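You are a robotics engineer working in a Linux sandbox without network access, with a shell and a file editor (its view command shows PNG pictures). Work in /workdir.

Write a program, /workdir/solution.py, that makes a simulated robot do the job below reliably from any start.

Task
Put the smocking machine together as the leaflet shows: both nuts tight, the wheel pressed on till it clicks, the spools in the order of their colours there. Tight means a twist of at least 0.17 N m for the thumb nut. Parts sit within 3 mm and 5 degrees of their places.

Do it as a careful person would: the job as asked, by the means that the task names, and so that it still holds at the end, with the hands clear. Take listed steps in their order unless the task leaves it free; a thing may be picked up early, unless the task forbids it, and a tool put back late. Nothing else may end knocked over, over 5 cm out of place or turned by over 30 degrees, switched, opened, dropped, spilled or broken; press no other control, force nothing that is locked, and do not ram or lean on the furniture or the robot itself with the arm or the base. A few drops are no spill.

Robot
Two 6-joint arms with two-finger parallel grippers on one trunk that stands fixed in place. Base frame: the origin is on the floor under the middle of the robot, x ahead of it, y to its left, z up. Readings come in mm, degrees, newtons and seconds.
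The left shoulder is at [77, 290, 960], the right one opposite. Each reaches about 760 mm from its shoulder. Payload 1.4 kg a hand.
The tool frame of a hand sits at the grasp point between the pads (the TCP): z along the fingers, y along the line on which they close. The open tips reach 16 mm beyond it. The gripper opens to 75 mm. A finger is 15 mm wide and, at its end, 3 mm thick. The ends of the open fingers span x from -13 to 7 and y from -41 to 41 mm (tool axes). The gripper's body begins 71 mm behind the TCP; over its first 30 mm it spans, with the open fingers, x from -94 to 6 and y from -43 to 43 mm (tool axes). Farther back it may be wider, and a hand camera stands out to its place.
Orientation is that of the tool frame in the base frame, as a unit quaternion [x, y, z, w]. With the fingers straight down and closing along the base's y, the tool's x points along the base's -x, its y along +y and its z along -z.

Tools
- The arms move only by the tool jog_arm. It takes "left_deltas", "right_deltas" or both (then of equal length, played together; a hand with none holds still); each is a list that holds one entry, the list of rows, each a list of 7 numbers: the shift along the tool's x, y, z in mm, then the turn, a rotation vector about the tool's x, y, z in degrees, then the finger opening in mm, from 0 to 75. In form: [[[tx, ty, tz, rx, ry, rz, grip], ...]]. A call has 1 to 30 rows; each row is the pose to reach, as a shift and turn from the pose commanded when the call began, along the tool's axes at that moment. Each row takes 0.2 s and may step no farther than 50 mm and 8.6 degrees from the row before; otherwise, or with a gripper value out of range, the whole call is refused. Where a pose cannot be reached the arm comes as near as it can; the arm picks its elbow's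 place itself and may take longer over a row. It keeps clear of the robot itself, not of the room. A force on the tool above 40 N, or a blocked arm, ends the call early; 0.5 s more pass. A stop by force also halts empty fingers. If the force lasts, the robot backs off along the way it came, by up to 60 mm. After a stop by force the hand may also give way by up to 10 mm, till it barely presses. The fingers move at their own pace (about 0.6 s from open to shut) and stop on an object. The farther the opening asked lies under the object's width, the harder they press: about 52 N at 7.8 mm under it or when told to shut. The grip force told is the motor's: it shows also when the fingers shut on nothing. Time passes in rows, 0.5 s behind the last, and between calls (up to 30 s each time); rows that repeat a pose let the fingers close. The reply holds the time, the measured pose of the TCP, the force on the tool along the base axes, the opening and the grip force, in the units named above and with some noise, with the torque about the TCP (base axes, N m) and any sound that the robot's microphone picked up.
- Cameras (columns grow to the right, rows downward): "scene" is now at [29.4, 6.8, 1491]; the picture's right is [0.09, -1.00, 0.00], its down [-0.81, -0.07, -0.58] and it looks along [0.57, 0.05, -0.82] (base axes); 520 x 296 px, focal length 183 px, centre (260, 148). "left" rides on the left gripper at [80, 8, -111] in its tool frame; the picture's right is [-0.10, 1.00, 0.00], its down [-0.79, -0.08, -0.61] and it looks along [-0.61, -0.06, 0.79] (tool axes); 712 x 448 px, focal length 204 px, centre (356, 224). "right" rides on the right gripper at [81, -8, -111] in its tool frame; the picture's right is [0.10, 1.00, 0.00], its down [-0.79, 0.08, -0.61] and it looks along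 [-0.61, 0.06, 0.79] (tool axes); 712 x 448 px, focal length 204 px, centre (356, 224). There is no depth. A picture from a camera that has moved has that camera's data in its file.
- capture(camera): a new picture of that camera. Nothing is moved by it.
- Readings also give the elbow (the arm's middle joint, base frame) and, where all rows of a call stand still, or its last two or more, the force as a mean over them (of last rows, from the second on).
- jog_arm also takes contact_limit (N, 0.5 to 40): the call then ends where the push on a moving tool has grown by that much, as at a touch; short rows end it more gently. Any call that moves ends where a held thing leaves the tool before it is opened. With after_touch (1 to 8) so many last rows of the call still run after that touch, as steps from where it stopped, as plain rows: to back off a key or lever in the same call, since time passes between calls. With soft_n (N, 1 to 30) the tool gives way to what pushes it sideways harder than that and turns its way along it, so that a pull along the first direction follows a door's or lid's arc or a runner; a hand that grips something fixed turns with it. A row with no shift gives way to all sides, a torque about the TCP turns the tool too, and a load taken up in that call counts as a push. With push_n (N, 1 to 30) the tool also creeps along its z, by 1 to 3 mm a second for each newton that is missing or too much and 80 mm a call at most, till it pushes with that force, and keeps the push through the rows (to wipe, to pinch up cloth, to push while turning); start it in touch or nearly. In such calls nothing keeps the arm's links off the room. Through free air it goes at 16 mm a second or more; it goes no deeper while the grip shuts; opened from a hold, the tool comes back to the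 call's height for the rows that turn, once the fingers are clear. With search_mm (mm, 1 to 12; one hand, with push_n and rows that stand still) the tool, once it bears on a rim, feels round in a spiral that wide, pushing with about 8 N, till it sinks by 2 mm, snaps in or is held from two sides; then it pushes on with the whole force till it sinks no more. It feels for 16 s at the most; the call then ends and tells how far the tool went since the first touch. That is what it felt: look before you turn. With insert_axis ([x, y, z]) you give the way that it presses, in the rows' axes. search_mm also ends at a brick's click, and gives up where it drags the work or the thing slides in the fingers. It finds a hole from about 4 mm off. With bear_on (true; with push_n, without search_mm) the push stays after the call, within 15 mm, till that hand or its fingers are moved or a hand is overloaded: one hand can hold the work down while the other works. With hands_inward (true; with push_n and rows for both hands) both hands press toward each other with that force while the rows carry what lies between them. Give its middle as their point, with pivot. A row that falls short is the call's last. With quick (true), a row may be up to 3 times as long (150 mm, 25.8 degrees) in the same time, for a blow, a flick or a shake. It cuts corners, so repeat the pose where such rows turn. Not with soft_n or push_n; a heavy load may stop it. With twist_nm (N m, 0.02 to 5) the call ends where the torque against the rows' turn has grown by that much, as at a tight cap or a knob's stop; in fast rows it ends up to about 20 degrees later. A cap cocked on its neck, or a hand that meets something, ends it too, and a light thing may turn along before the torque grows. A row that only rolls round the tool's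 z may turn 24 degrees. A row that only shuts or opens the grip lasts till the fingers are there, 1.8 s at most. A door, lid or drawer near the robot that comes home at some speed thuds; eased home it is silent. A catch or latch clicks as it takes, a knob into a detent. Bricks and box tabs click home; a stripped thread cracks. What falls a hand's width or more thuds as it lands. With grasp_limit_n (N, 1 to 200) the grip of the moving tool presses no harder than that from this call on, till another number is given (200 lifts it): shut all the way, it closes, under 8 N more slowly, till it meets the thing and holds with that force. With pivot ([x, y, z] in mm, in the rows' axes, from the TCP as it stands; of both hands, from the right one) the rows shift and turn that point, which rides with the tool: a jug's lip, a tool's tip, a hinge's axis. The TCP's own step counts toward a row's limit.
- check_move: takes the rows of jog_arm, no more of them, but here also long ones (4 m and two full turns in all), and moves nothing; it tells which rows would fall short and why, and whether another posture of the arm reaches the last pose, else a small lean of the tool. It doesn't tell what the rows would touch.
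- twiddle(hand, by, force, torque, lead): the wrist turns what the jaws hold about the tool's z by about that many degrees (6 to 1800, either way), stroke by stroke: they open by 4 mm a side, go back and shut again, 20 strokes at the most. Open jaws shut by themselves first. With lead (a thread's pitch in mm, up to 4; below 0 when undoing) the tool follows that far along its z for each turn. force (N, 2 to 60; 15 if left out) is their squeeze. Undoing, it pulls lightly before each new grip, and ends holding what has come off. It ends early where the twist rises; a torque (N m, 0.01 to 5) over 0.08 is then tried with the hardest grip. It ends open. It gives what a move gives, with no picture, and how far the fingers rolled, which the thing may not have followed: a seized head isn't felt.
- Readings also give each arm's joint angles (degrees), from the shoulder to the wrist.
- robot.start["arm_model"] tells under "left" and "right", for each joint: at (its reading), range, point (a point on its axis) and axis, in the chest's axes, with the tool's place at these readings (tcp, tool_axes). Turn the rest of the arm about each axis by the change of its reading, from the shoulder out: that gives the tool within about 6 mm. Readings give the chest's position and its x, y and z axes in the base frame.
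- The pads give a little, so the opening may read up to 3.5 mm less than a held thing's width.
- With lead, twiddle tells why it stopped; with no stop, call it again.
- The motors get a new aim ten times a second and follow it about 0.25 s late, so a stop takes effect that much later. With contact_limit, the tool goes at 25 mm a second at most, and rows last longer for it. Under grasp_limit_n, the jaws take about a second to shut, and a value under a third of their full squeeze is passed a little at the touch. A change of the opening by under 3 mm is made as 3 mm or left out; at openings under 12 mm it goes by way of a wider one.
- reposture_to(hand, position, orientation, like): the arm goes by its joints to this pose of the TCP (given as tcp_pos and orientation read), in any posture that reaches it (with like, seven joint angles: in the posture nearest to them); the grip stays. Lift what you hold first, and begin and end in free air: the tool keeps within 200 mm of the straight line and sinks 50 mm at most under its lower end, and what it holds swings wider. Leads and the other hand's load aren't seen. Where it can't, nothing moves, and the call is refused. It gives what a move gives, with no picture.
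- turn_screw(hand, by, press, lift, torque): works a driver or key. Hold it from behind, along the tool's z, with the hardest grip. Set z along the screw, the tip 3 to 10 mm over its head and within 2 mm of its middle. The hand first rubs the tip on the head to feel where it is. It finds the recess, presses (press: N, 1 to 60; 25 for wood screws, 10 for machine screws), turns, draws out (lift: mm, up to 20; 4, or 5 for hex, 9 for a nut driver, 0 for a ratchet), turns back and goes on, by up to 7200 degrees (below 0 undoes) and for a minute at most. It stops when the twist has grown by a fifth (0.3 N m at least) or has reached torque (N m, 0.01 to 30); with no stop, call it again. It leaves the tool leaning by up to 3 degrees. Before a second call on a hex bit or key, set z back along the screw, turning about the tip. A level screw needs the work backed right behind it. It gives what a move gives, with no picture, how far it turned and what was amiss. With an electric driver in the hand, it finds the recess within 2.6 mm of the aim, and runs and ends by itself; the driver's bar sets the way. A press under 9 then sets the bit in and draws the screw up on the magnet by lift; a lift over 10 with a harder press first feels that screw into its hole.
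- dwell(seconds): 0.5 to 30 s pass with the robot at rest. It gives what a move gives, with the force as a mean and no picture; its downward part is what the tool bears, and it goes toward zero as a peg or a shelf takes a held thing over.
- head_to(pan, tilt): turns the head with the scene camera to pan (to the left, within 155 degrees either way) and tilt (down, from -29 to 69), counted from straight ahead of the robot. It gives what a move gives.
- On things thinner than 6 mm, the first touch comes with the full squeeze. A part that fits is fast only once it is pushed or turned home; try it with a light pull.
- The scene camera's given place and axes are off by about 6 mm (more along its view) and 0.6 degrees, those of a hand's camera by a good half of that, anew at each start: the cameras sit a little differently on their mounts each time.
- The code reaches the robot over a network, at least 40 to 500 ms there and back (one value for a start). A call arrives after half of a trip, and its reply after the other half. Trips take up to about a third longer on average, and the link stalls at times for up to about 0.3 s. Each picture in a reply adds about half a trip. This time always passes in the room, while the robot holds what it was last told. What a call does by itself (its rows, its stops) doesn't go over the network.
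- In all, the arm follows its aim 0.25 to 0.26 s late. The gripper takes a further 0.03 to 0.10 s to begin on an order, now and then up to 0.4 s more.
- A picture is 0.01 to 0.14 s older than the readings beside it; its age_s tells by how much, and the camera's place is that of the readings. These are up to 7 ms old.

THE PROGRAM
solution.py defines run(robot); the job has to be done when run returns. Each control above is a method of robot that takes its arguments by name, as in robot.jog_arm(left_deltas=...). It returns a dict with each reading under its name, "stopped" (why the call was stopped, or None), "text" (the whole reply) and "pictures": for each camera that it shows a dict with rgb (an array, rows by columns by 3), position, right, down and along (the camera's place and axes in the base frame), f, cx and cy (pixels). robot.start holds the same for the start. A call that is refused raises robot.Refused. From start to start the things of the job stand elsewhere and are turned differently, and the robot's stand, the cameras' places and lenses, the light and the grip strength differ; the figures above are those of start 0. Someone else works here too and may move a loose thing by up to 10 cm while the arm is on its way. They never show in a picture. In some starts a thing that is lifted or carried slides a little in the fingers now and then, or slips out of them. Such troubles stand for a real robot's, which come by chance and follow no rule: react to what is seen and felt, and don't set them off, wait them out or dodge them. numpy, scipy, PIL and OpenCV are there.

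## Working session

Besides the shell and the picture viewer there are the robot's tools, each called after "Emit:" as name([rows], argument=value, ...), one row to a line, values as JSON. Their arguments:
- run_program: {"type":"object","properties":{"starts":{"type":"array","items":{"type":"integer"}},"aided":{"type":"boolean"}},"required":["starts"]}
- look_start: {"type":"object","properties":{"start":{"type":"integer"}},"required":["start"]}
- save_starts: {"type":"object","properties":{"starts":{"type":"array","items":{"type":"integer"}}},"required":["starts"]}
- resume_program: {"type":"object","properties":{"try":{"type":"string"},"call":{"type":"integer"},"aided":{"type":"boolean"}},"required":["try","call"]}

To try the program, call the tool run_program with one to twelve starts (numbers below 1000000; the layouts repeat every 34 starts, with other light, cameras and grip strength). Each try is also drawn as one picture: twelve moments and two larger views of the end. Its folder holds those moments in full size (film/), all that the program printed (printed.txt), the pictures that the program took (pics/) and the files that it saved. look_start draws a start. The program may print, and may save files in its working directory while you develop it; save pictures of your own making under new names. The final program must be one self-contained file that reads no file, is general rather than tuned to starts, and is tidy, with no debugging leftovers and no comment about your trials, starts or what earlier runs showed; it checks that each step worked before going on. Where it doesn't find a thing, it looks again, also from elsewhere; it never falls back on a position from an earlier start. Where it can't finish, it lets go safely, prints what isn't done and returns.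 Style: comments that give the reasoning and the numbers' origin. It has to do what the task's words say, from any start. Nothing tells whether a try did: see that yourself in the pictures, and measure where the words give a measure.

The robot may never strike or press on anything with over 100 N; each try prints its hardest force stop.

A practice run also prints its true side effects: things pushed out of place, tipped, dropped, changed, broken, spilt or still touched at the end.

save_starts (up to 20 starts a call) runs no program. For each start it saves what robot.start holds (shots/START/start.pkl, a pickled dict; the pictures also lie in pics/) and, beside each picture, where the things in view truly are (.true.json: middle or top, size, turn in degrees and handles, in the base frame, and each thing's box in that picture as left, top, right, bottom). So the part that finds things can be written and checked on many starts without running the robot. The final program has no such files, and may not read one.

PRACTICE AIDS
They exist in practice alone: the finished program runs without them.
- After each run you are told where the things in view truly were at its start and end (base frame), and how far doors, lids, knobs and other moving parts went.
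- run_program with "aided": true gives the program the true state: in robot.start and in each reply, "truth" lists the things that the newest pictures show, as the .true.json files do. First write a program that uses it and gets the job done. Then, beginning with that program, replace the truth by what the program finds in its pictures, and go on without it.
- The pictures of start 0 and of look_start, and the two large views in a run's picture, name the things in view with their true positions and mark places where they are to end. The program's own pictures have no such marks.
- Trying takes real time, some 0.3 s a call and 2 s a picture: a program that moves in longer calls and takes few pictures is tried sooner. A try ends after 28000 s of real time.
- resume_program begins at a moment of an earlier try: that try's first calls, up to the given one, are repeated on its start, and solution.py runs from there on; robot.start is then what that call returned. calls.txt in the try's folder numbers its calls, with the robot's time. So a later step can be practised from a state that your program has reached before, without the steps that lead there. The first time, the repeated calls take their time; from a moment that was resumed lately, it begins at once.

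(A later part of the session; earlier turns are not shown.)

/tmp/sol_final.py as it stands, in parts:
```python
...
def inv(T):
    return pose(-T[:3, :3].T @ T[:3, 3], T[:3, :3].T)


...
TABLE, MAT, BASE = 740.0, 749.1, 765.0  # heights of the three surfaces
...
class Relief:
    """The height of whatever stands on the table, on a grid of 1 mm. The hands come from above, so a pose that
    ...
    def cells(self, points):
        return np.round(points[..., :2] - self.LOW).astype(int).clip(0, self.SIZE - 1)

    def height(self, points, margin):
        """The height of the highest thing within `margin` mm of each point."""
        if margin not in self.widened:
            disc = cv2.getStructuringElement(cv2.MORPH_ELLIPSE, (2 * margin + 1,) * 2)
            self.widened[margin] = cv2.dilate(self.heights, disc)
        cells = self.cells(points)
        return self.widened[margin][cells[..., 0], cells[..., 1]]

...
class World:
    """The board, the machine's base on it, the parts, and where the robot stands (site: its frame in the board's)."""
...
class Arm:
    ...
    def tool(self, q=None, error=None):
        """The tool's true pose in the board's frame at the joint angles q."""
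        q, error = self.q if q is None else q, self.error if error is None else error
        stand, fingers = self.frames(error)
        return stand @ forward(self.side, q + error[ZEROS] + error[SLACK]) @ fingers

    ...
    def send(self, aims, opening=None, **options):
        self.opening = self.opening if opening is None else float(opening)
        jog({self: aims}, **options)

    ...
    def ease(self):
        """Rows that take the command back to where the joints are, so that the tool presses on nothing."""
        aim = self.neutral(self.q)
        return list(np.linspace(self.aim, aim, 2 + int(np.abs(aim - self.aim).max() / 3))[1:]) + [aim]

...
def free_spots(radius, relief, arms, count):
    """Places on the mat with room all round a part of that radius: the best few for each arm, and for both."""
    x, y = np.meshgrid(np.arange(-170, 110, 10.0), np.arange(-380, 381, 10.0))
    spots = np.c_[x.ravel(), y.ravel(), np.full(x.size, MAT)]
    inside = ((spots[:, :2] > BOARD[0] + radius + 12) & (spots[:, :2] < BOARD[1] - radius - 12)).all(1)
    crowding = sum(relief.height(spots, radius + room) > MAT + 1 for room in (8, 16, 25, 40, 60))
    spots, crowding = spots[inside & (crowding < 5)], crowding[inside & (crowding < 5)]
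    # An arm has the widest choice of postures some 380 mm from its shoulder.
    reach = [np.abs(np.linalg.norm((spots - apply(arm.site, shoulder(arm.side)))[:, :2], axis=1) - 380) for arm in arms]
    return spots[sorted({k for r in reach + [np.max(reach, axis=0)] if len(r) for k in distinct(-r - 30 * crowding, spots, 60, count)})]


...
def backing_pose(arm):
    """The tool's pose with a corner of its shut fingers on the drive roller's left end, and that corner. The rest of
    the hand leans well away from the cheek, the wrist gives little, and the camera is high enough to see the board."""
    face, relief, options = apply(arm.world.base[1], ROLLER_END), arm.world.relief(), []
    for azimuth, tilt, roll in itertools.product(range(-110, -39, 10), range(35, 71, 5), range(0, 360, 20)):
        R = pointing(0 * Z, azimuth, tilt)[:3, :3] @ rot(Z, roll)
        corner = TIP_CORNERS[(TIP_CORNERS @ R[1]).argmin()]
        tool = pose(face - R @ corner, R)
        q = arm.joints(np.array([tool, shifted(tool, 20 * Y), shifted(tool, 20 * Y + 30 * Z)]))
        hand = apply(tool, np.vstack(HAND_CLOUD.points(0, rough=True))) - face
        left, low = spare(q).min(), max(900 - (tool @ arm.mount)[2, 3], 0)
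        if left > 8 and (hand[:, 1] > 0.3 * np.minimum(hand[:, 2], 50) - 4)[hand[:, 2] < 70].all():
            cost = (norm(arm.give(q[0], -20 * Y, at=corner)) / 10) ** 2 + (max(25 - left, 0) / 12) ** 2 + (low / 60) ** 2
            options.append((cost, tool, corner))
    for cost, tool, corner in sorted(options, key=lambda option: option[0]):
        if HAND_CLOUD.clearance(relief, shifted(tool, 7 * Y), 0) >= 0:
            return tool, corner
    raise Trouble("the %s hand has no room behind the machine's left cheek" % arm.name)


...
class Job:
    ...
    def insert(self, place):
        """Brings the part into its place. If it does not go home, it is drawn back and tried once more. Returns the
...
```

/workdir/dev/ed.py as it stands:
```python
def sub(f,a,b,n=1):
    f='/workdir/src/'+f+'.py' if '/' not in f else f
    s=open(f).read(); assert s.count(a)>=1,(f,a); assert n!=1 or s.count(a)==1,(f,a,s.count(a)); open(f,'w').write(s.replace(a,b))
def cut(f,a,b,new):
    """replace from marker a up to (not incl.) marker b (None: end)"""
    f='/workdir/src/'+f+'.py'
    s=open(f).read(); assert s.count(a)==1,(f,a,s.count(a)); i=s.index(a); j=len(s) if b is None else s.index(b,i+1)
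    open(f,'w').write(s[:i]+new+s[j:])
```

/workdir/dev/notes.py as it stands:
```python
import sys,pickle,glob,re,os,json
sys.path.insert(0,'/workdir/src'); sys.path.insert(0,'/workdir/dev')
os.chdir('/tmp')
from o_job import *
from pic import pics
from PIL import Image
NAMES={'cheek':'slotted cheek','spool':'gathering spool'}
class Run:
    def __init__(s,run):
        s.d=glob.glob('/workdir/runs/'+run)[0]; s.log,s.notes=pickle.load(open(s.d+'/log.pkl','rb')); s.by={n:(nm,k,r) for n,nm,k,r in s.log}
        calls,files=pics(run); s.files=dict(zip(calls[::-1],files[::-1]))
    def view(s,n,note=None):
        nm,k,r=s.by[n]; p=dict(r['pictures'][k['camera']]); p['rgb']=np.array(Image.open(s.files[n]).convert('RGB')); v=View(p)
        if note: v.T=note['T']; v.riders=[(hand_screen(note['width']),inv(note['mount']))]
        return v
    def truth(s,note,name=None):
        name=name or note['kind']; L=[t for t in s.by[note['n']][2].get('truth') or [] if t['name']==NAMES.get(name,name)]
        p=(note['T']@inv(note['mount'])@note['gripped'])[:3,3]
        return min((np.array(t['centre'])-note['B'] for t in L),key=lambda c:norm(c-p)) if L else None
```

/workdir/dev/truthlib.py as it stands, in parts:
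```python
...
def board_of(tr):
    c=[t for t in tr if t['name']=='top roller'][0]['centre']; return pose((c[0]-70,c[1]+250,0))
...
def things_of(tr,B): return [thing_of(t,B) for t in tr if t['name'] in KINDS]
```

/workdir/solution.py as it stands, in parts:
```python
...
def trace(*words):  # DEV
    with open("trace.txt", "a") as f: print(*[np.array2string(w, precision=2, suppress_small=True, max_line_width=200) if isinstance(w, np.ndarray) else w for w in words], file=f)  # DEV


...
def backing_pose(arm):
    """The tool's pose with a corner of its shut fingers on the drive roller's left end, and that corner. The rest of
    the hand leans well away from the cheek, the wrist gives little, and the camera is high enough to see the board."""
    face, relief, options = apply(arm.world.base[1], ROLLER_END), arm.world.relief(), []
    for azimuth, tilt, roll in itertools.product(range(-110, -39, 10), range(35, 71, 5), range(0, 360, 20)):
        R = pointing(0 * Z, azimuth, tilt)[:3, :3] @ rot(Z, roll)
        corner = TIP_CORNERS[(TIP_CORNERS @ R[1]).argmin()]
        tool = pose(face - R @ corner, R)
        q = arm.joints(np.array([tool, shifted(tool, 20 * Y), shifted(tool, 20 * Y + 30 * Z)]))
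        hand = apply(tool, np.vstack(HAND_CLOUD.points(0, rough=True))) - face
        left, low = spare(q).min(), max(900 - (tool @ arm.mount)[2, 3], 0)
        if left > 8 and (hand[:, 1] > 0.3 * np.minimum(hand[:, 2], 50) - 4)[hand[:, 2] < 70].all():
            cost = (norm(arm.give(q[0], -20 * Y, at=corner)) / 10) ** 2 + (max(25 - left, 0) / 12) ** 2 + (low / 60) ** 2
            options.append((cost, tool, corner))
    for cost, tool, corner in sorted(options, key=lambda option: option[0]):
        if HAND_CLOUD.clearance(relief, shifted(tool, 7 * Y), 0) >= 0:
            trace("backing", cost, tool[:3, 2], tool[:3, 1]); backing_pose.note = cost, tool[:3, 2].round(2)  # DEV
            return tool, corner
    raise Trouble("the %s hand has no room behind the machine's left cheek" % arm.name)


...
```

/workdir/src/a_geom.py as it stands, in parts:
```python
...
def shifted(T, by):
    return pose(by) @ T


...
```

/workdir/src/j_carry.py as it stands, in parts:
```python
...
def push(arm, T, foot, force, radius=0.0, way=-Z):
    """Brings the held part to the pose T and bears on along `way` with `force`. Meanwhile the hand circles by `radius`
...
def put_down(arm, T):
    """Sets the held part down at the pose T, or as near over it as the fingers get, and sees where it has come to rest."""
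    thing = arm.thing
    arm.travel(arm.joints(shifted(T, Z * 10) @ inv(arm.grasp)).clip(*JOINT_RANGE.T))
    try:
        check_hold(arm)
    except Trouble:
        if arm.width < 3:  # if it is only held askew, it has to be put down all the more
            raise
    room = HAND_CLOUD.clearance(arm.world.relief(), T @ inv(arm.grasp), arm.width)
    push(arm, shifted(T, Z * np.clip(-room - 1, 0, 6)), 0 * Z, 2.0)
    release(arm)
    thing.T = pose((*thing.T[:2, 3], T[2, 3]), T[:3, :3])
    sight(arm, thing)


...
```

```bash
cd /workdir; export OMP_NUM_THREADS=1; python - <<'E'
import sys; sys.path.insert(0,'dev')
from ed import *
sub('j_carry', '''    push(arm, shifted(T, Z * np.clip(-room - 1, 0, 6)), 0 * Z, 2.0)
''', '''    if arm.force[2] < 20:
        push(arm, shifted(T, Z * np.clip(-room - 1, 0, 6)), 0 * Z, 2.0)
    else:  # more than friction can feign: it sits lower in the fingers than is seen, and is down already
        arm.send(arm.ease())
''')
E
cat build.py; cat src/a_geom.py src/b_joints.py src/d_parts.py
```

```text
import sys,re,glob
dev='dev' in sys.argv[1:]
parts=[]
for f in sorted(glob.glob('/workdir/src/[a-z]_*.py'),key=lambda f:f.replace('e_view','e_a')):
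    lines=[l for l in open(f).read().split('\n') if not re.match(r'from [a-z]_\w+ import \*',l) and (dev or not l.endswith('# DEV'))]
    parts.append('\n'.join(lines).strip('\n'))
s=re.sub(r'\n{4,}','\n\n\n','\n\n\n'.join(parts))+'\n'
if dev: s=s.replace("""print("fitted:", place.name)""","pass")
if dev: s+='\n\n'+open('/workdir/dev/harness.py').read()+''.join('\n'+open(a).read() for a in sys.argv[2:])
open('/workdir/solution.py','w').write(s); compile(s,'s','exec'); print(len(s.split('\n')),'lines')
import itertools

import cv2
import numpy as np
from scipy.spatial import ConvexHull
from scipy.spatial.transform import Rotation

# ----------------------------------------------------------------------------
# Poses: 4 x 4 matrices, millimetres and degrees
# ----------------------------------------------------------------------------

X, Y, Z = np.eye(3)


def unit(v):
    v = np.asarray(v, float)
    return v / np.maximum(np.linalg.norm(v, axis=-1, keepdims=True), 1e-12)


def norm(v):
    return float(np.linalg.norm(v))


def wrap(angle, period=360.0):
    return (angle + period / 2) % period - period / 2


def rot(axis, degrees=1.0):
    """Rotation matrix of the rotation vector axis * degrees."""
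    return cv2.Rodrigues(np.radians(np.asarray(axis, float) * degrees))[0]


def rotvec(R):
    return Rotation.from_matrix(R[:3, :3]).as_rotvec(degrees=True)


def pose(p=(0, 0, 0), R=None):
    T = np.eye(4)
    T[:3, 3] = p
    if R is not None:
        T[:3, :3] = R
    return T


def inv(T):
    return pose(-T[:3, :3].T @ T[:3, 3], T[:3, :3].T)


def apply(T, points):
    """The points moved by the pose T; an array of poses gives a set of points for each."""
    if T.ndim > 2:
        return np.asarray(points, float) @ T[..., :3, :3].swapaxes(-1, -2) + T[..., None, :3, 3]
    return np.asarray(points, float) @ T[:3, :3].T + T[:3, 3]


def nudge(T, step):
    """T shifted by step[:3] and turned about its own origin by step[3:], both in the outer axes."""
    return pose(T[:3, 3] + step[:3], rot(step[3:]) @ T[:3, :3])


def gap(T, ref):
    """The step that nudges ref to T."""
    return np.r_[T[:3, 3] - ref[:3, 3], rotvec(T[:3, :3] @ ref[:3, :3].T)]


def shifted(T, by):
    return pose(by) @ T


def turned(T, about, R):
    """T turned by R round the point `about`."""
    return pose(about + R @ (T[:3, 3] - about), R @ T[:3, :3])


def heading(v):
    return float(np.degrees(np.arctan2(v[1], v[0])))


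def angle_between(a, b):
    return float(np.degrees(np.arccos(np.clip(unit(a) @ unit(b), -1, 1))))


def swing(a, b):
    """The smallest rotation that takes direction a to direction b."""
    axis = np.cross(unit(a), unit(b))
    if norm(axis) < 1e-9:
        axis = np.cross(a, X if abs(unit(a)[0]) < 0.9 else Y)
    return rot(unit(axis), angle_between(a, b))


def box_corners(lo, hi):
    return np.array(list(itertools.product(*zip(lo, hi))), float)


def trace(*words):  # DEV
    with open("trace.txt", "a") as f: print(*[np.array2string(w, precision=2, suppress_small=True, max_line_width=200) if isinstance(w, np.ndarray) else w for w in words], file=f)  # DEV
from a_geom import *
# ----------------------------------------------------------------------------
# Kinematics. Lengths and ranges are those of the robot's arm model; side is 1 for the left arm, -1 for the right
# ----------------------------------------------------------------------------

DOWN = np.diag([-1.0, 1.0, -1.0])  # the tool's axes with the fingers straight down
UPPER_ARM, FOREARM, WRIST, HAND = np.array([[0, 0, 264], [245, 0, 60], [0, 0, -74], [-44, 0, -166.3]])
SHOULDER_OUT = 20.0
# The hand's outermost points in the tool frame: the gripper's rail, the fingers' tip and back, the wrist, the camera.
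HAND_BULK = np.vstack([box_corners((-85, -54, -70), (0, 54, -48)), (7, 0, 16), (-35, 0, -14), (-64, 0, -140), (92, 0, -130)])
CAMERA = np.array([80.0, 0, -111])
BEAM = np.array([163.0, 450, 859])  # the front, the ends and the top of the beam that carries the arms, as the cameras show it
# The ranges that are planned with, a few degrees inside the true ones. The elbow is straight at 14 degrees, and near
# that the arm loses its way; 38 costs only 11 mm of reach. Short moves that follow the plan may go on by the OVERRUN.
JOINT_RANGE = np.array([[-148, 173], [-88, 118], [38, 175], [-85, 85], [5, 175], [-116, 116]], float)
OVERRUN = np.array([3, 3, 14, 5, 5, 4])


def pointing(p, azimuth, tilt):
    """The tool at p, its fingers tilted from straight down toward the azimuth, closing along a level line."""
    return pose(p, rot(Z, azimuth) @ rot(Y, -tilt) @ DOWN)


def shoulder(side):
    return np.array([60.0, 300.0 * side, 960.0])


def spin(k, degrees):
    """Rotations about the k-th coordinate axis, for one angle or an array of them."""
    R, i, j = np.zeros((*np.shape(degrees), 3, 3)), (k + 1) % 3, (k + 2) % 3
    cos, sin = np.cos(np.radians(degrees)), np.sin(np.radians(degrees))
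    R[..., k, k], R[..., i, i], R[..., j, j], R[..., j, i], R[..., i, j] = 1, cos, cos, sin, -sin
    return R


def chain(side, q):
    """The tool's pose at the joint angles q (one set or many), and each joint's axis and a point on it."""
    a = spin(2, -side * q[..., 0])
    b = a @ spin(1, q[..., 1])
    c = b @ spin(1, q[..., 2] - 90)
    d = c @ spin(1, q[..., 3] - 90)
    e = d @ spin(0, side * (q[..., 4] - 90))
    f = e @ spin(2, side * q[..., 5])
    none = a @ np.zeros(3)
    points = shoulder(side) + np.cumsum([none, a @ X * SHOULDER_OUT, b @ UPPER_ARM, c @ FOREARM, d @ WRIST, none], axis=0)
    T = np.zeros((*q.shape[:-1], 4, 4))
    T[..., :3, :3], T[..., :3, 3], T[..., 3, 3] = f @ DOWN, points[-1] + f @ HAND, 1
    return T, np.array([-side * a @ Z, a @ Y, a @ Y, a @ Y, side * d @ X, side * e @ Z]), points


def forward(side, q):
    return chain(side, q)[0]


def jacobian(side, q, offset=0.0):
    """Shift (mm) and turn (degrees) of the point at this offset from the TCP, for a degree of each joint."""
    T, axes, points = chain(side, q)
    return np.c_[np.radians(np.cross(axes, T[:3, 3] + offset - points)), axes].T


def backward(side, T):
    """The joint angles for one tool pose or an array of them. Beyond reach, the elbow comes out straight."""
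    f = T[..., :3, :3] @ DOWN
    wrist = T[..., :3, 3] - f @ HAND - shoulder(side)
    pan = np.arctan2(wrist[..., 1], wrist[..., 0])
    cos, sin = np.cos(pan)[..., None], np.sin(pan)[..., None]
    ahead, across = cos * f[..., 0, :] + sin * f[..., 1, :], cos * f[..., 1, :] - sin * f[..., 0, :]
    pitch = np.arctan2(ahead[..., 2], f[..., 2, 2])
    lean, roll = -np.arcsin(np.clip(across[..., 2], -1, 1)), np.arctan2(across[..., 0], across[..., 1])
    out = np.hypot(wrist[..., 0], wrist[..., 1]) - SHOULDER_OUT - WRIST[2] * np.sin(pitch)
    up = wrist[..., 2] - WRIST[2] * np.cos(pitch)
    upper, fore = norm(UPPER_ARM), norm(FOREARM)
    bend = np.arccos(np.clip((out ** 2 + up ** 2 - upper ** 2 - fore ** 2) / (2 * upper * fore), -1, 1))
    lift = np.arctan2(out, up) - np.arctan2(fore * np.sin(bend), upper + fore * np.cos(bend))
    elbow = bend + np.arctan2(FOREARM[2], FOREARM[0])
    q = [-side * pan, lift, elbow, pitch - lift - elbow + np.pi, np.pi / 2 + side * lean, side * roll]
    return np.degrees(np.stack(q, -1))


def body_room(q):
    """By how many mm the hand stays outside the space that the robot keeps clear round its beam and its shoulders
    (as measured with check_move). The arms mirror each other."""
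    x, y, z = np.moveaxis(apply(forward(1, q), HAND_BULK), -1, 0)
    beam = np.linalg.norm(np.maximum([x - 134, np.abs(y) - 417, z - 852], 0), axis=0)
    return np.minimum(beam, np.hypot(x - 60, y - 300) - 36).min(-1) - 40


def blindness(q, spot):
    """The cost of the beam being in the way from the hand's camera to a spot (in the tool frame), or nearly so."""
    line = np.abs(apply(forward(1, q), np.linspace(CAMERA, spot, 16)))
    return np.maximum((BEAM - line).min(-1).max(-1) + 8, 0) / 3


def spare(q, overrun=0):
    """Degrees left to the nearest end of a joint's range; near the robot's body, 2 mm count as one."""
    joints = (np.minimum(q - JOINT_RANGE[:, 0], JOINT_RANGE[:, 1] - q) + overrun).min(-1)
    return np.minimum(joints, 3 + body_room(q) / 2 + np.min(overrun))


def cramp(left):
    """The cost of a posture with that many degrees to spare: slight at first, steep where corrections run out of room."""
    return (np.maximum(22 - left, 0) / 12) ** 2 + (np.maximum(10 - left, 0) / 2) ** 2
from c_shape import *
# ----------------------------------------------------------------------------
# The kit, as measured in close pictures. All places are in the board's frame: its origin is under the middle of
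# the machine's base, x runs away from the robot, y to the left, and z is the height over the floor
# ----------------------------------------------------------------------------

TABLE, MAT, BASE = 740.0, 749.1, 765.0  # heights of the three surfaces
BOARD = np.array([[-190.0, -400.0], [130.0, 400.0]])
SLOT_X, SLOT_Y = 25.0, 85.0  # middles of the base's two slots
PIN_X, PIN_Y, PIN_TOP = -47.0, (80.0, 40.0, 0.0, -40.0, -80.0), 787.0  # the spools' pins, from the left
CHEEK_FOOT = 753.0  # height of a seated cheek's bottom
CHEEK_HEIGHT, CHEEK_SLOT, STUD_X, STUD_TOP = 67.0, 28.0, 16.5, 84.5  # in the cheek's own frame
JOURNAL, SHOULDER = 6.0, 99.0  # a roller's bearing radius, and where the drive roller steps down for the wheel
PITCH = 1.0  # of the studs' thread, as a nut is seen to sink
DARK = 0.8  # of the rollers' and the blocks' edges, a fifth is black on black
LYING = rot(X, 90)  # lays a round part's axis (its z) along -y


def slot(shape, x, y, top):
    """A slot for a cheek."""
    shape.rectangle(x - 25.5, x + 25.5, y - 6.4, y + 6.4, top)
    shape.box((x - 25.5, y - 6.4, top - 1), (x + 25.5, y + 6.4, top - 0.5), edges=False)


def board_shape():
    s = Shape(2.5)
    s.box((*BOARD[0], TABLE), (*BOARD[1], MAT), edges=False)
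    s.rectangle(-185.1, 124.9, -395.1, 395.1, MAT)
    s.box((10, 180, MAT), (90, 320, 760.9))  # the cheeks' rack
    s.box((-155, -340, MAT), (-95.2, -300, 758.9))  # the wheel's stand
    for side in (1, -1):
        slot(s, 50, 250 + side * 35, 760.9)
        s.box((-13.5, side * 83 - 255, MAT), (83.5, side * 83 - 245, 767))  # the rollers' cradle
    s.pitch = 1.0
    for y in PIN_Y:
        s.rod((-130, 200 + 1.25 * y, 0), Z, 1.9, MAT, 761.2, (False, True))  # pegs for spare spools
    return s


def base_shape():
    s = Shape(2.5)
    s.box((-70, -100, MAT), (70, 100, BASE))
    for side in (1, -1):
        slot(s, SLOT_X, side * SLOT_Y, BASE)
    s.pitch = 1.0
    for y in PIN_Y:
        s.rod((PIN_X, y, 0), Z, 2.4, BASE, PIN_TOP, (False, True))
    return s


def leaflet_shape():
    """The leaflet on its easel. The origin is under the middle of its lower edge, at the table's height."""
    s = Shape(4.0)
    s.loop(on_leaflet([(-210, 0), (210, 0), (210, 300), (-210, 300)]))
    s.pitch = 1.5
    s.line(*on_leaflet([(-76, 33), (-6, 11.5)]))  # the base in the drawing of the finished machine
    s.line(*on_leaflet([(-6, 11.5), (15, 29.5)]))
    s.solids.append(Solid(np.vstack([on_leaflet([(-210, 300), (210, 300), (-210, 0), (210, 0)]), box_corners((0, -210, 0), (193, 210, 1))])))
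    return s


def on_leaflet(places):
    """Points of the leaflet, given in mm to the right and up from the middle of its lower edge. It leans by 30 degrees."""
    return np.asarray(places, float) @ [-Y, rot(Y, 30) @ Z] + Z * 5.4


def cheek_shape():
    s, top, low = Shape(), CHEEK_HEIGHT - 0.2, CHEEK_SLOT - 0.2
    s.prism([(-24.8, 0), (24.8, 0), (24.8, top), (6.4, top), (6.4, low), (-6.4, low), (-6.4, top), (-24.8, top)], -5.9, 5.9)
    for x0, x1, z in ((-24.8, -6.4, top), (6.4, 24.8, top), (-24.8, 24.8, low)):
        s.box((x0, -5.9, 0), (x1, 5.9, z), edges=False)
    s.rod((STUD_X, 0, 0), Z, 2.9, top, STUD_TOP)
    s.rod((-STUD_X, 0, 0), Z, 2.65, top, 74.7)
    return s


def roller_shape(drive):
    s = Shape(1.5, DARK)
    s.rod(0 * Z, Z, 12.65, -73, 73)
    s.rod(0 * Z, Z, 5.9, -94, -73, (True, False))
    s.rod(0 * Z, Z, 5.9, 73, SHOULDER if drive else 94, (False, True))
    if drive:
        s.rod(0 * Z, Z, 3.8, SHOULDER, 112.3, (False, True))
    return s


def block_shape():
    s = Shape(0.7, DARK)
    s.box((-10.9, 7, -7), (10.9, 9.4, 7))
    s.box((-10.9, -9.4, -7), (10.9, -7, 7))
    s.box((-5.8, -7, -7), (5.8, 7, 7))
    return s


def strap_shape():
    s = Shape(0.7)
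    s.box((-24.85, -7.2, -4.35), (24.85, 7.2, 4.35))
    for x, z in itertools.product((STUD_X, -STUD_X), (4.35, -4.35)):
        s.rim((x, 0, z), Z, 3.5)
    return s


def nut_shape():
    s = Shape(0.7)
    s.rod(0 * Z, Z, 12.3, -1.8, 6.7)
    s.rod(0 * Z, Z, 6.0, -6.7, -1.8, (True, False))
    for z in (6.7, -6.7):
        s.rim(z * Z, Z, 3.5)
    return s


def wheel_shape():
    s = Shape()
    s.rod(0 * Z, Z, 21.9, -7.1, 7.1)
    s.rim(-7.4 * Z, Z, 4.2)
    return s


def spool_shape():
    s = Shape(0.7)
    s.rod(0 * Z, Z, 11.1, -14.3, 14.3, (False, False))
    for z in (15, -15):
        s.rod(0 * Z, Z, 11.8, *sorted((z, z * 14.3 / 15)))
        s.rim(z * Z, Z, 3.5)
    return s


class Kind:
    """A sort of part.
    grips: closing axis, point between the pads, width, how far the tips may reach past that point (best first), cost,
    and perhaps how far they may be set off sideways: tilted fingers then reach past it without meeting the mat;
    rests: the axes that point up when it lies still, the usual one first;
    flips: the axes about which half a turn leaves it the same, as any turn about z does for a round part;
    weight in N."""

    def __init__(self, name, shape, grips, rests, flips=(), round_part=False, weight=0.2):
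        self.name, self.shape, self.round, self.weight = name, shape, round_part, weight
        self.rests = [swing(up, Z) for up in rests]
        self.flips = [np.eye(3)] + [rot(axis, 180) for axis in flips]
        spins = [rot(Z, a) for a in range(0, 360, 10)] if round_part else [np.eye(3)]
        self.alike = np.array([pose(R=flip @ spin) for flip in self.flips for spin in spins])
        self.corners, self.cloud = np.vstack([shape.corners() @ spin for spin in spins[:3]]), shape.cloud(3.0)
        grasps = []  # the tool's pose in the part's frame, coming from all round each closing axis
        for axis, point, width, depths, cost, *offsets in grips:
            for y, angle, depth, offset in itertools.product((axis, -axis), range(0, 360, 5), depths, offsets or [0]):
                z = rot(axis, angle) @ np.roll(axis, 1)
                T = pose(point, np.c_[np.cross(y, z), y, z]) @ pose(X * offset + Z * depth - TIP_MIDDLE)
                grasps.append((T, width, cost + 0.25 * abs(depths[0] - depth)))
        self.grasps, self.widths, self.costs = map(np.array, zip(*grasps))
        Kind.known[name] = self  # DEV

    known = {}  # DEV
    def __reduce__(self): return (kind_named, (self.name,))  # DEV

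    def resting(self, R, x, y, level):
        """Its pose when it is turned by R and its lowest point is at that level."""
        return pose((x, y, level - (self.corners @ R[2]).min()), R)

    def upright(self, T):
        """Whether at the pose T it lies the usual way up."""
        return ((T @ self.alike)[:, 2, :3] @ self.rests[0][2]).max() > 0.99


def kind_named(name): return Kind.known[name]  # DEV
TIP_MIDDLE = np.array([1.75, 0, 16])  # the middle of the fingers' end edge, in the tool frame
CHEEK = Kind("cheek", cheek_shape(), [(Y, (-14, 0, 52), 12.0, (10,), 0), (X, (0, 0, 55), 49.6, (6, 3, 0), 4)],
             (Z, Y, -Y, X, -X), weight=0.8)
DRIVE_ROLLER = Kind("drive roller", roller_shape(True), [(X, (0, 0, 0), 25.3, (9, 6, 4), 0)], (X,), (), True, 3.0)
TOP_ROLLER = Kind("top roller", roller_shape(False), [(X, (0, 0, 0), 25.3, (9, 6, 4), 0)], (X,), (X,), True, 3.0)
# Blocks and straps go in right beside a roller's end, whose crest the fingers pass best if they hold them off the middle.
BLOCK = Kind("bearing block", block_shape(), [(Y, (0, 0, 0), 19.0, (3, 1, -1, -2, -3), 0), (Y, (5, 0, 0), 19.0, (2, 0, -1, -2), 0.5),
                                              (X, (0, 0, 0), 21.8, (3, 1, -1), 4), (Z, (0, 0, 0), 14.0, (3, 1, -1), 4)], (Z, X, Y), (X, Y, Z))
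STRAP = Kind("top strap", strap_shape(), [(Y, (0, 0, 0), 14.5, (2, 0), 0), (Y, (15, 0, 0), 14.5, (2, 1, 0, -1), 0.5),
                                          (X, (0, 0, 0), 49.7, (2, 0), 4), (X, (0, 0, 0), 49.7, (2,), 4.2, 3.3, -3.3),
                                          (Z, (0, 0, 0), 8.7, (3, 1), 4)], (Z, Y), (X, Y, Z))
NUT = Kind("thumb nut", nut_shape(), [(X, (0, 0, 2.5), 24.6, (5, 3, 1), 0), (X, (0, 0, 2.5), 24.6, (2,), 1.2, 3.3, -3.3),
                                      (Z, (0, 0, 0), 13.4, (3, 1), 4)], (Z, X, -Z), (), True)
WHEEL = Kind("hand wheel", wheel_shape(), [(X, (0, 0, 0), 44.0, (5, 3, 1), 0)], (X, Z, -Z), (), True, 0.3)
SPOOL = Kind("spool", spool_shape(), [(X, (0, 0, 0), 23.0, (4, 1, -2), 0)], (Z, X), (X,), True)
ROLLERS = (DRIVE_ROLLER, TOP_ROLLER)
PARTS = {CHEEK: 2, DRIVE_ROLLER: 1, BLOCK: 2, TOP_ROLLER: 1, STRAP: 2, NUT: 2, WHEEL: 1, SPOOL: 5}
# How a part sits in the board's rack, cradle or stand. Whether it is there is for the pictures to tell.
HOLDERS = [(CHEEK, pose((50, 215, 751))), (CHEEK, pose((50, 285, 751))), (DRIVE_ROLLER, pose((0, -250, 766.8), LYING)),
           (TOP_ROLLER, pose((70, -250, 766.8), LYING)), (WHEEL, pose((-123.5, -320, 773.1), LYING))]


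class Thing:
    """One part and where it is believed to be; if it is lost, where it was seen last, or None."""

    def __init__(self, kind):
        self.kind, self.T, self.colour = kind, None, None
        self.lost, self.held, self.fitted, self.leaning = True, False, False, False
        self.missed = []  # the tool's poses at which taking it has failed

    @property
    def body(self):
        return self.kind.shape, self.T


class Relief:
    """The height of whatever stands on the table, on a grid of 1 mm. The hands come from above, so a pose that
    clears this can also be reached straight down."""

    LOW, SIZE = np.array([-620.0, -850.0]), np.array([980, 1800])

    def __init__(self, bodies, under=None):
        self.heights = np.full(self.SIZE, TABLE, np.float32) if under is None else under.heights.copy()
        self.widened = {}
        for shape, T in bodies:
            for solid in shape.solids:
                cells = self.cells(apply(T, solid.corners))
                (i0, j0), (i1, j1) = cells.min(0), cells.max(0) + 1
                x, y = np.ogrid[i0:i1, j0:j1]
                top, bottom = np.inf, -np.inf
                for *normal, offset in solid.planes @ inv(T):
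                    level = -(normal[0] * (x + self.LOW[0]) + normal[1] * (y + self.LOW[1]) + offset)
                    if normal[2] > -1e-5:
                        top = np.minimum(top, level / max(normal[2], 1e-5))
                    else:
                        bottom = np.maximum(bottom, level / normal[2])
                patch = self.heights[i0:i1, j0:j1]
                patch[:] = np.where(top >= bottom, np.maximum(patch, top), patch)

    def cells(self, points):
        return np.round(points[..., :2] - self.LOW).astype(int).clip(0, self.SIZE - 1)

    def height(self, points, margin):
        """The height of the highest thing within `margin` mm of each point."""
        if margin not in self.widened:
            disc = cv2.getStructuringElement(cv2.MORPH_ELLIPSE, (2 * margin + 1,) * 2)
            self.widened[margin] = cv2.dilate(self.heights, disc)
        cells = self.cells(points)
        return self.widened[margin][cells[..., 0], cells[..., 1]]

    def clearance(self, points, margin):
        return (points[..., 2] - self.height(points, margin)).min(-1)


class World:
    """The board, the machine's base on it, the parts, and where the robot stands (site: its frame in the board's)."""

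    def __init__(self, site):
        self.site = site
        self.board, self.base = (board_shape(), np.eye(4)), (base_shape(), np.eye(4))
        self.things, self.scenery = [Thing(kind) for kind, count in PARTS.items() for _ in range(count)], []
        cloths = Shape()
        cloths.box((-230, 660, TABLE), (320, 940, 850), edges=False)  # heaps at the table's left end
        self.ground = Relief([self.board, (cloths, np.eye(4))])

    def machine(self):
        return [self.base] + [t.body for t in self.things if t.fitted and not t.held]

    def move_base(self, T):
        """The base lies loose on the mat, and takes along what is fitted to it."""
        for thing in self.things:
            if thing.fitted:
                thing.T = T @ inv(self.base[1]) @ thing.T
        self.base = self.base[0], T

    def lost(self):
        return [t for t in self.things if t.lost]

    def loose(self):
        return [t for t in self.things if not (t.fitted or t.held or t.lost)]

    def bodies(self, but=None):
        """All that stands still."""
        return [self.board, self.base] + self.scenery + [t.body for t in self.things if not (t.held or t.lost or t is but)]

    def relief(self, but=None):
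        return Relief(self.bodies(but)[1:], self.ground)

    def floors(self):
        """The broad boxes of the board and the base, on which a part can lie: (solid, pose), the lowest first."""
        return [(s, T) for shape, T in (self.board, self.base) for s in shape.solids if np.ptp(s.corners, axis=0)[:2].min() > 45]

    def level(self, points):
        """The height of the floor under each point."""
        level = np.full(np.shape(points)[:-1], TABLE)
        for solid, T in self.floors():
            over = (np.abs(apply(inv(T), points) - solid.middle)[..., :2] < np.ptp(solid.corners, axis=0)[:2] / 2).all(-1)
            level[over] = solid.corners[:, 2].max()
        return level
```

```bash
cd /workdir; export OMP_NUM_THREADS=1; python - <<'E'
import sys; sys.path.insert(0,'dev')
from ed import *
sub('a_geom', '''import itertools

import cv2''', '''"""Puts the smocking machine together in the leaflet's order: cheeks, drive roller, bearing blocks, top roller, straps,
thumb nuts, hand wheel, spools.

The arms' readings are off by centimetres at the fingertips, while the parts fit to about a millimetre. So everything
is measured by laying models of the kit over the edges in the hand cameras' pictures: the board tells where a camera is,
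from which its arm learns its own errors, and each part is looked at before it is gripped, while it is held, and after
it has been let go. A step that does not work raises Trouble; then the hands are freed, the parts are looked for anew,
and the step is tried again.
"""
import itertools

import cv2''')
sub('m_wheel', '''    for cost, tool, corner in sorted(options, key=lambda option: option[0]):''', '''    for _, tool, corner in sorted(options, key=lambda option: option[0]):''')
sub('m_wheel', '''trace("backing", cost, tool[:3, 2], tool[:3, 1]); backing_pose.note = cost, tool[:3, 2].round(2)  # DEV''', '''trace("backing", _, tool[:3, 2], tool[:3, 1]); backing_pose.note = _, tool[:3, 2].round(2)  # DEV''')
E
python build.py && cp solution.py /tmp/sol_final.py && python build.py dev; cd /tmp; (timeout 3000 python -u /workdir/dev/mock.py 25 1 0.1 > /tmp/m1.txt 2>&1 &) ; timeout 560 python -u /workdir/dev/mock.py 17 3 0.02 > /tmp/m2.txt 2>&1; tail -n 12 /tmp/m2.txt; echo; tail -n 12 /tmp/m1.txt
```

```text
2767 lines
2892 lines
left thumb nut: the fingers did not get hold of the nut on its stud
left thumb nut: the left thumb nut does not come down on its seat
left thumb nut: the left thumb nut is not seen on its stud
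fitted: left thumb nut
fitted: hand wheel
fitted: spool 1 from the left
fitted: spool 2 from the left
fitted: spool 3 from the left
fitted: spool 4 from the left
fitted: spool 5 from the left
the machine is put together
calls 1189 123s

right cheek: the cheek is not where it was
right cheek: things have moved about the cheek
right cheek: things have moved about the cheek
```

```bash
cd /workdir; cat dev/mock.py; sleep 30; cat /tmp/m1.txt; sed -n '/^def place_lost/,/^def thread_colour/p' src/e_find.py | head -120
```

```text
"""smoke test: ideal robot, faked vision with random failures. usage: mock.py layout seed fail_rate"""
import sys,pickle,traceback,os,importlib.util,time
import numpy as np
lay,seed,rate=int(sys.argv[1]),int(sys.argv[2]),float(sys.argv[3])
spec=importlib.util.spec_from_file_location('S','/tmp/sol_final.py'); S=importlib.util.module_from_spec(spec); spec.loader.exec_module(S)
sys.path.insert(0,'/workdir/dev'); import truthlib as TL
from scipy.spatial.transform import Rotation
rng=np.random.default_rng(seed); tr=TL.truth(lay); B=TL.board_of(tr)
KIND={k.name:k for k in S.PARTS}
class Robot:
    class Refused(Exception): pass
    def __init__(s):
        s.start=pickle.load(open(f'/workdir/shots/{lay}/start.pkl','rb')); s.n=0; s.next=24.6
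        s.T={a:S.pose(s.start[a+'_tcp_pos'],Rotation.from_quat(s.start[a+'_orientation']).as_matrix()) for a in('left','right')}; s.w=dict(left=75,right=75); s.o=dict(s.w)
    def reply(s,**k):
        s.n+=1; r=dict(stopped=None,text='',pictures={})
        for a,side in(('left',1),('right',-1)):
            T=s.T[a]; r.update({a+'_joint angles':np.insert(S.backward(side,T),2,0),a+'_tcp_pos':T[:3,3],a+'_orientation':Rotation.from_matrix(T[:3,:3]).as_quat(),a+'_gripper_width':s.w[a],a+'_force':[0,0,0],a+'_moment':[0,0,0]})
        return {**r,**k}
    def jog_arm(s,**k):
        for a in s.T:
            rows=k.get(a+'_deltas')
            if rows:
                R=np.array(rows[0]); assert 1<=len(R)<=30 and np.isfinite(R).all(),len(R)
                d=np.diff(np.vstack([np.zeros(7),R]),axis=0); P=[np.eye(3)]+[S.rot(r[3:6]) for r in R]
                if np.linalg.norm(d[:,:3],axis=1).max()>50 or any(S.norm(S.rotvec(p.T@q))>8.6 for p,q in zip(P,P[1:])): print('  REFUSED',[f.name for f in traceback.extract_stack()[-7:-1]]); raise s.Refused('step')
                s.T[a]=s.T[a]@S.pose(R[-1,:3],S.rot(R[-1,3:6])); o=R[-1,6]; assert 0<=o<=75
                if o>0: s.w[a]=o
                elif s.o[a]>0: s.w[a]=s.next-1 if rng.random()>rate else 0; s.next=24.6
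                if o==0 and s.w[a]>3 and rng.random()<rate/20 and 'grasp_limit_n' not in k: s.w[a]=0; return s.reply(stopped='left the tool')
                s.o[a]=o
        if 'twist_nm' in k and rng.random()<.6: return s.reply(stopped='torque')
        if 'left_deltas' in k and 'right_deltas' in k and rng.random()<.2: return s.reply(heard='click')
        return s.reply(stopped='force' if rng.random()<rate/10 else None)
    def capture(s,camera): return s.reply(pictures={camera:s.start['pictures'][camera]})
robot=Robot()
def fit_thing(views,shape,start,prior,info,others=(),spreads=()):
    bad=rng.random()<rate; off=rng.random()<rate*2
    return S.Fit(S.nudge(start,rng.normal(0,2.5 if off else .2,6)*[1,1,1,.3,.3,.3]),info,100 if bad else 420,500)
S.fit_thing=fit_thing
S.locate_camera=lambda v,t,prior,info,o=():S.Fit(prior,info,450,500)
S.fit_camera=lambda s,start,prior,info,o=(),sp=():S.Fit(start,info,450,500)
S.follow_base=lambda *a: rng.random()>rate/4
S.Arm.find_mount=lambda s:True
def find_world(r):
    w=S.World(S.inv(B)); w.scenery=[(S.LEAFLET,S.pose((250,0,740)))]; return w
S.find_world=find_world
cols=[np.array(c,float) for c in([.8,.2,.4],[.8,.7,-.2],[-.3,.4,-.1],[-.4,-.2,.6],[.9,.9,.7])]
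S.drawn_colours=lambda v,T:np.array(cols)
def place_lost(views,w):
    L=TL.things_of(tr,B)
    for t in w.lost():
        free=[x for x in L if x.kind.name==t.kind.name and all(S.norm(x.T[:3,3]-y.T[:3,3])>5 for y in w.loose())]
        if free: t.T,t.lost,t.leaning=free[0].T,False,False
    for t,c in zip([t for t in w.things if t.kind is S.SPOOL],cols): t.colour=c
S.place_lost=place_lost; S.thread_colour=lambda v,w,t:t.colour
take=S.take
def take2(arm,thing,move): robot.next=thing.kind.widths[move.grasp]; take(arm,thing,move)
S.take=take2; beside=S.Seating.beside; S.Seating.beside=lambda s,l,a: beside(s,l,a) and rng.random()<rate
t=time.time(); S.run(robot); print('calls',robot.n,'%.0fs'%(time.time()-t))
right cheek: the cheek is not where it was
right cheek: things have moved about the cheek
right cheek: things have moved about the cheek
right cheek: the cheek is not where it was
def place_lost(views, world):
    """Gives the lost parts their places, as far as the views show them. A part that is found hides its own patch
    and edges from the search for the next."""
    def accept(offer):
        mine = [t for t in world.lost() if t.kind is offer.kind]
        if mine and offer.rests(world, world.relief()):
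            thing, others = min(mine, key=lambda t: 0 if t.T is None else norm(t.T[:3, 3] - offer.T[:3, 3])), world.bodies()
            thing.T = fit_thing(best_views(views, offer.T[:3, 3], others, 4), thing.kind.shape, offer.T, offer.T,
                                resting_belief(offer.leaning, 1.5), others, (1.5, 1, 0.8)).T
            thing.lost, thing.leaning = False, offer.leaning
            found.append(thing)
            trace("found", thing.kind.name, thing.T[:3, 3], thing.T[2, :3], offer.leaning, "%d %.2f %.2f" % (offer.score, offer.share, offer.odd))  # DEV

    def taken(spot):
        return any(np.linalg.norm((apply(t.T, t.kind.cloud) - spot)[:, :2], axis=1).min() < 5 for t in found)

    check_holders(views, world)
    found = []
    for least_score in (70, 45):  # a part's outline scores 55 or more, shadows and the board's corners under 45
        doubtful = []
        for spot in patches(views, world) if world.lost() else []:
            kinds = [kind for kind in PARTS if any(t.kind is kind for t in world.lost())]
            for offer in explain(views, world, spot, kinds)[:1] if kinds and not taken(spot) else []:
                if offer.score > 70 and offer.share > 0.6 and offer.odd > 0.5:
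                    accept(offer)
                elif offer.score > least_score and offer.share > 0.5 and offer.odd > -0.1:
                    doubtful.append(offer)
        for offer in sorted(doubtful, key=lambda offer: -offer.score):
            accept(offer)
    for thing in found:
        if thing.kind is SPOOL:
            thing.colour = thread_colour(views, world, thing)
```

```bash
cd /tmp; export OMP_NUM_THREADS=1; pkill -f mock.py; sed -i 's/^t=time.time(); S.run(robot)/import faulthandler\nif len(sys.argv)>4: faulthandler.dump_traceback_later(float(sys.argv[4]),repeat=True)\nt=time.time(); S.run(robot)/' /workdir/dev/mock.py; timeout 130 python -u /workdir/dev/mock.py 25 1 0.1 25 2>&1 | grep -v "^Thread\|^$\|mock.py\|Timeout" | sed 's/.*line //' | tr '\n' ';' | sed 's/in run;/\n/g' | cut -c1-400
```

```text
557 in height;1677 in <genexpr>;1677 in free_spots;1693 in stops;1705 in next_move;2532 in bring;2546 in insert;2587 in fit_part;2603 in fill;2716 in assemble;2758 
right cheek: the cheek is not where it was;557 in height;1677 in <genexpr>;1677 in free_spots;1693 in stops;1705 in next_move;2532 in bring;2546 in insert;2587 in fit_part;2603 in fill;2716 in assemble;2758 
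right cheek: things have moved about the cheek;551 in cells;558 in height;562 in clearance;1211 in clearance;1628 in clearance;1637 in check;2506 in <genexpr>;2506 in make_room;2527 in bring;2546 in insert;2587 in fit_part;2603 in fill;2716 in assemble;2758 
right cheek: things have moved about the cheek;557 in height;562 in clearance;1211 in clearance;1489 in room;1502 in travel;1525 in park;2353 in use;2364 in visit;2383 in survey;2632 in true_up;2676 in inspect;2698 in recover;2714 in assemble;2758 
557 in height;1677 in <genexpr>;1677 in free_spots;1693 in stops;1705 in next_move;2532 in bring;2546 in insert;2587 in fit_part;2603 in fill;2716 in assemble;2758 
```

```bash
cd /workdir; export OMP_NUM_THREADS=1; python - <<'E'
import sys; sys.path.insert(0,'dev')
from ed import *
sub('i_plan', '''    crowding = sum(relief.height(spots, radius + room) > MAT + 1 for room in (8, 16, 25, 40, 60))
''', '''    distance = cv2.distanceTransform(np.uint8(relief.heights <= MAT + 1), cv2.DIST_L2, cv2.DIST_MASK_PRECISE)
    crowding = sum(distance[tuple(relief.cells(spots).T)] < radius + room + 0.5 for room in (8, 16, 25, 40, 60))
''')
E
cat > /tmp/t.py <<'E'
import sys; sys.path.insert(0,'/workdir/dev')
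from notes import *
import truthlib as TL, time
tr=TL.truth(25); B=TL.board_of(tr); w=World(inv(B)); L=TL.things_of(tr,B)
relief=Relief([w.base]+[(t.kind.shape,t.T) for t in L],w.ground)
x, y = np.meshgrid(np.arange(-170, 110, 10.0), np.arange(-380, 381, 10.0)); spots = np.c_[x.ravel(), y.ravel(), np.full(x.size, MAT)]
for radius in (12,25):
    t=time.time(); a=sum(relief.height(spots, radius + room) > MAT + 1 for room in (8, 16, 25, 40, 60)); t1=time.time()
    distance = cv2.distanceTransform(np.uint8(relief.heights <= MAT + 1), cv2.DIST_L2, cv2.DIST_MASK_PRECISE)
    b = sum(distance[tuple(relief.cells(spots).T)] < radius + room + 0.5 for room in (8, 16, 25, 40, 60))
    print((a!=b).sum(),len(a),t1-t,time.time()-t1)
E
python /tmp/t.py; python build.py && cp solution.py /tmp/sol_final.py && python build.py dev; cd /tmp; (timeout 1500 python -u /workdir/dev/mock.py 25 1 0.1 > /tmp/m1.txt 2>&1 &) ; timeout 400 python -u /workdir/dev/mock.py 31 3 0.02 > /tmp/m2.txt 2>&1; tail -n 3 /tmp/m2.txt; echo; tail -n 12 /tmp/m1.txt
```

```text
21 2156 3.0466809272766113 0.014679670333862305
6 2156 4.908424615859985 0.011829614639282227
2768 lines
2893 lines
fitted: spool 5 from the left
the machine is put together
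calls 1101 139s

fitted: right cheek
left cheek: the fingers did not get hold of the cheek
fitted: right cheek
left cheek: things have moved about the cheek
left cheek: things have moved about the cheek
left cheek: things have moved about the cheek
left cheek: the fingers did not get hold of the cheek
fitted: left cheek
drive roller: things have moved about the drive roller
a view is left out: force
drive roller: the machine's base is not to be seen
fitted: drive roller
```

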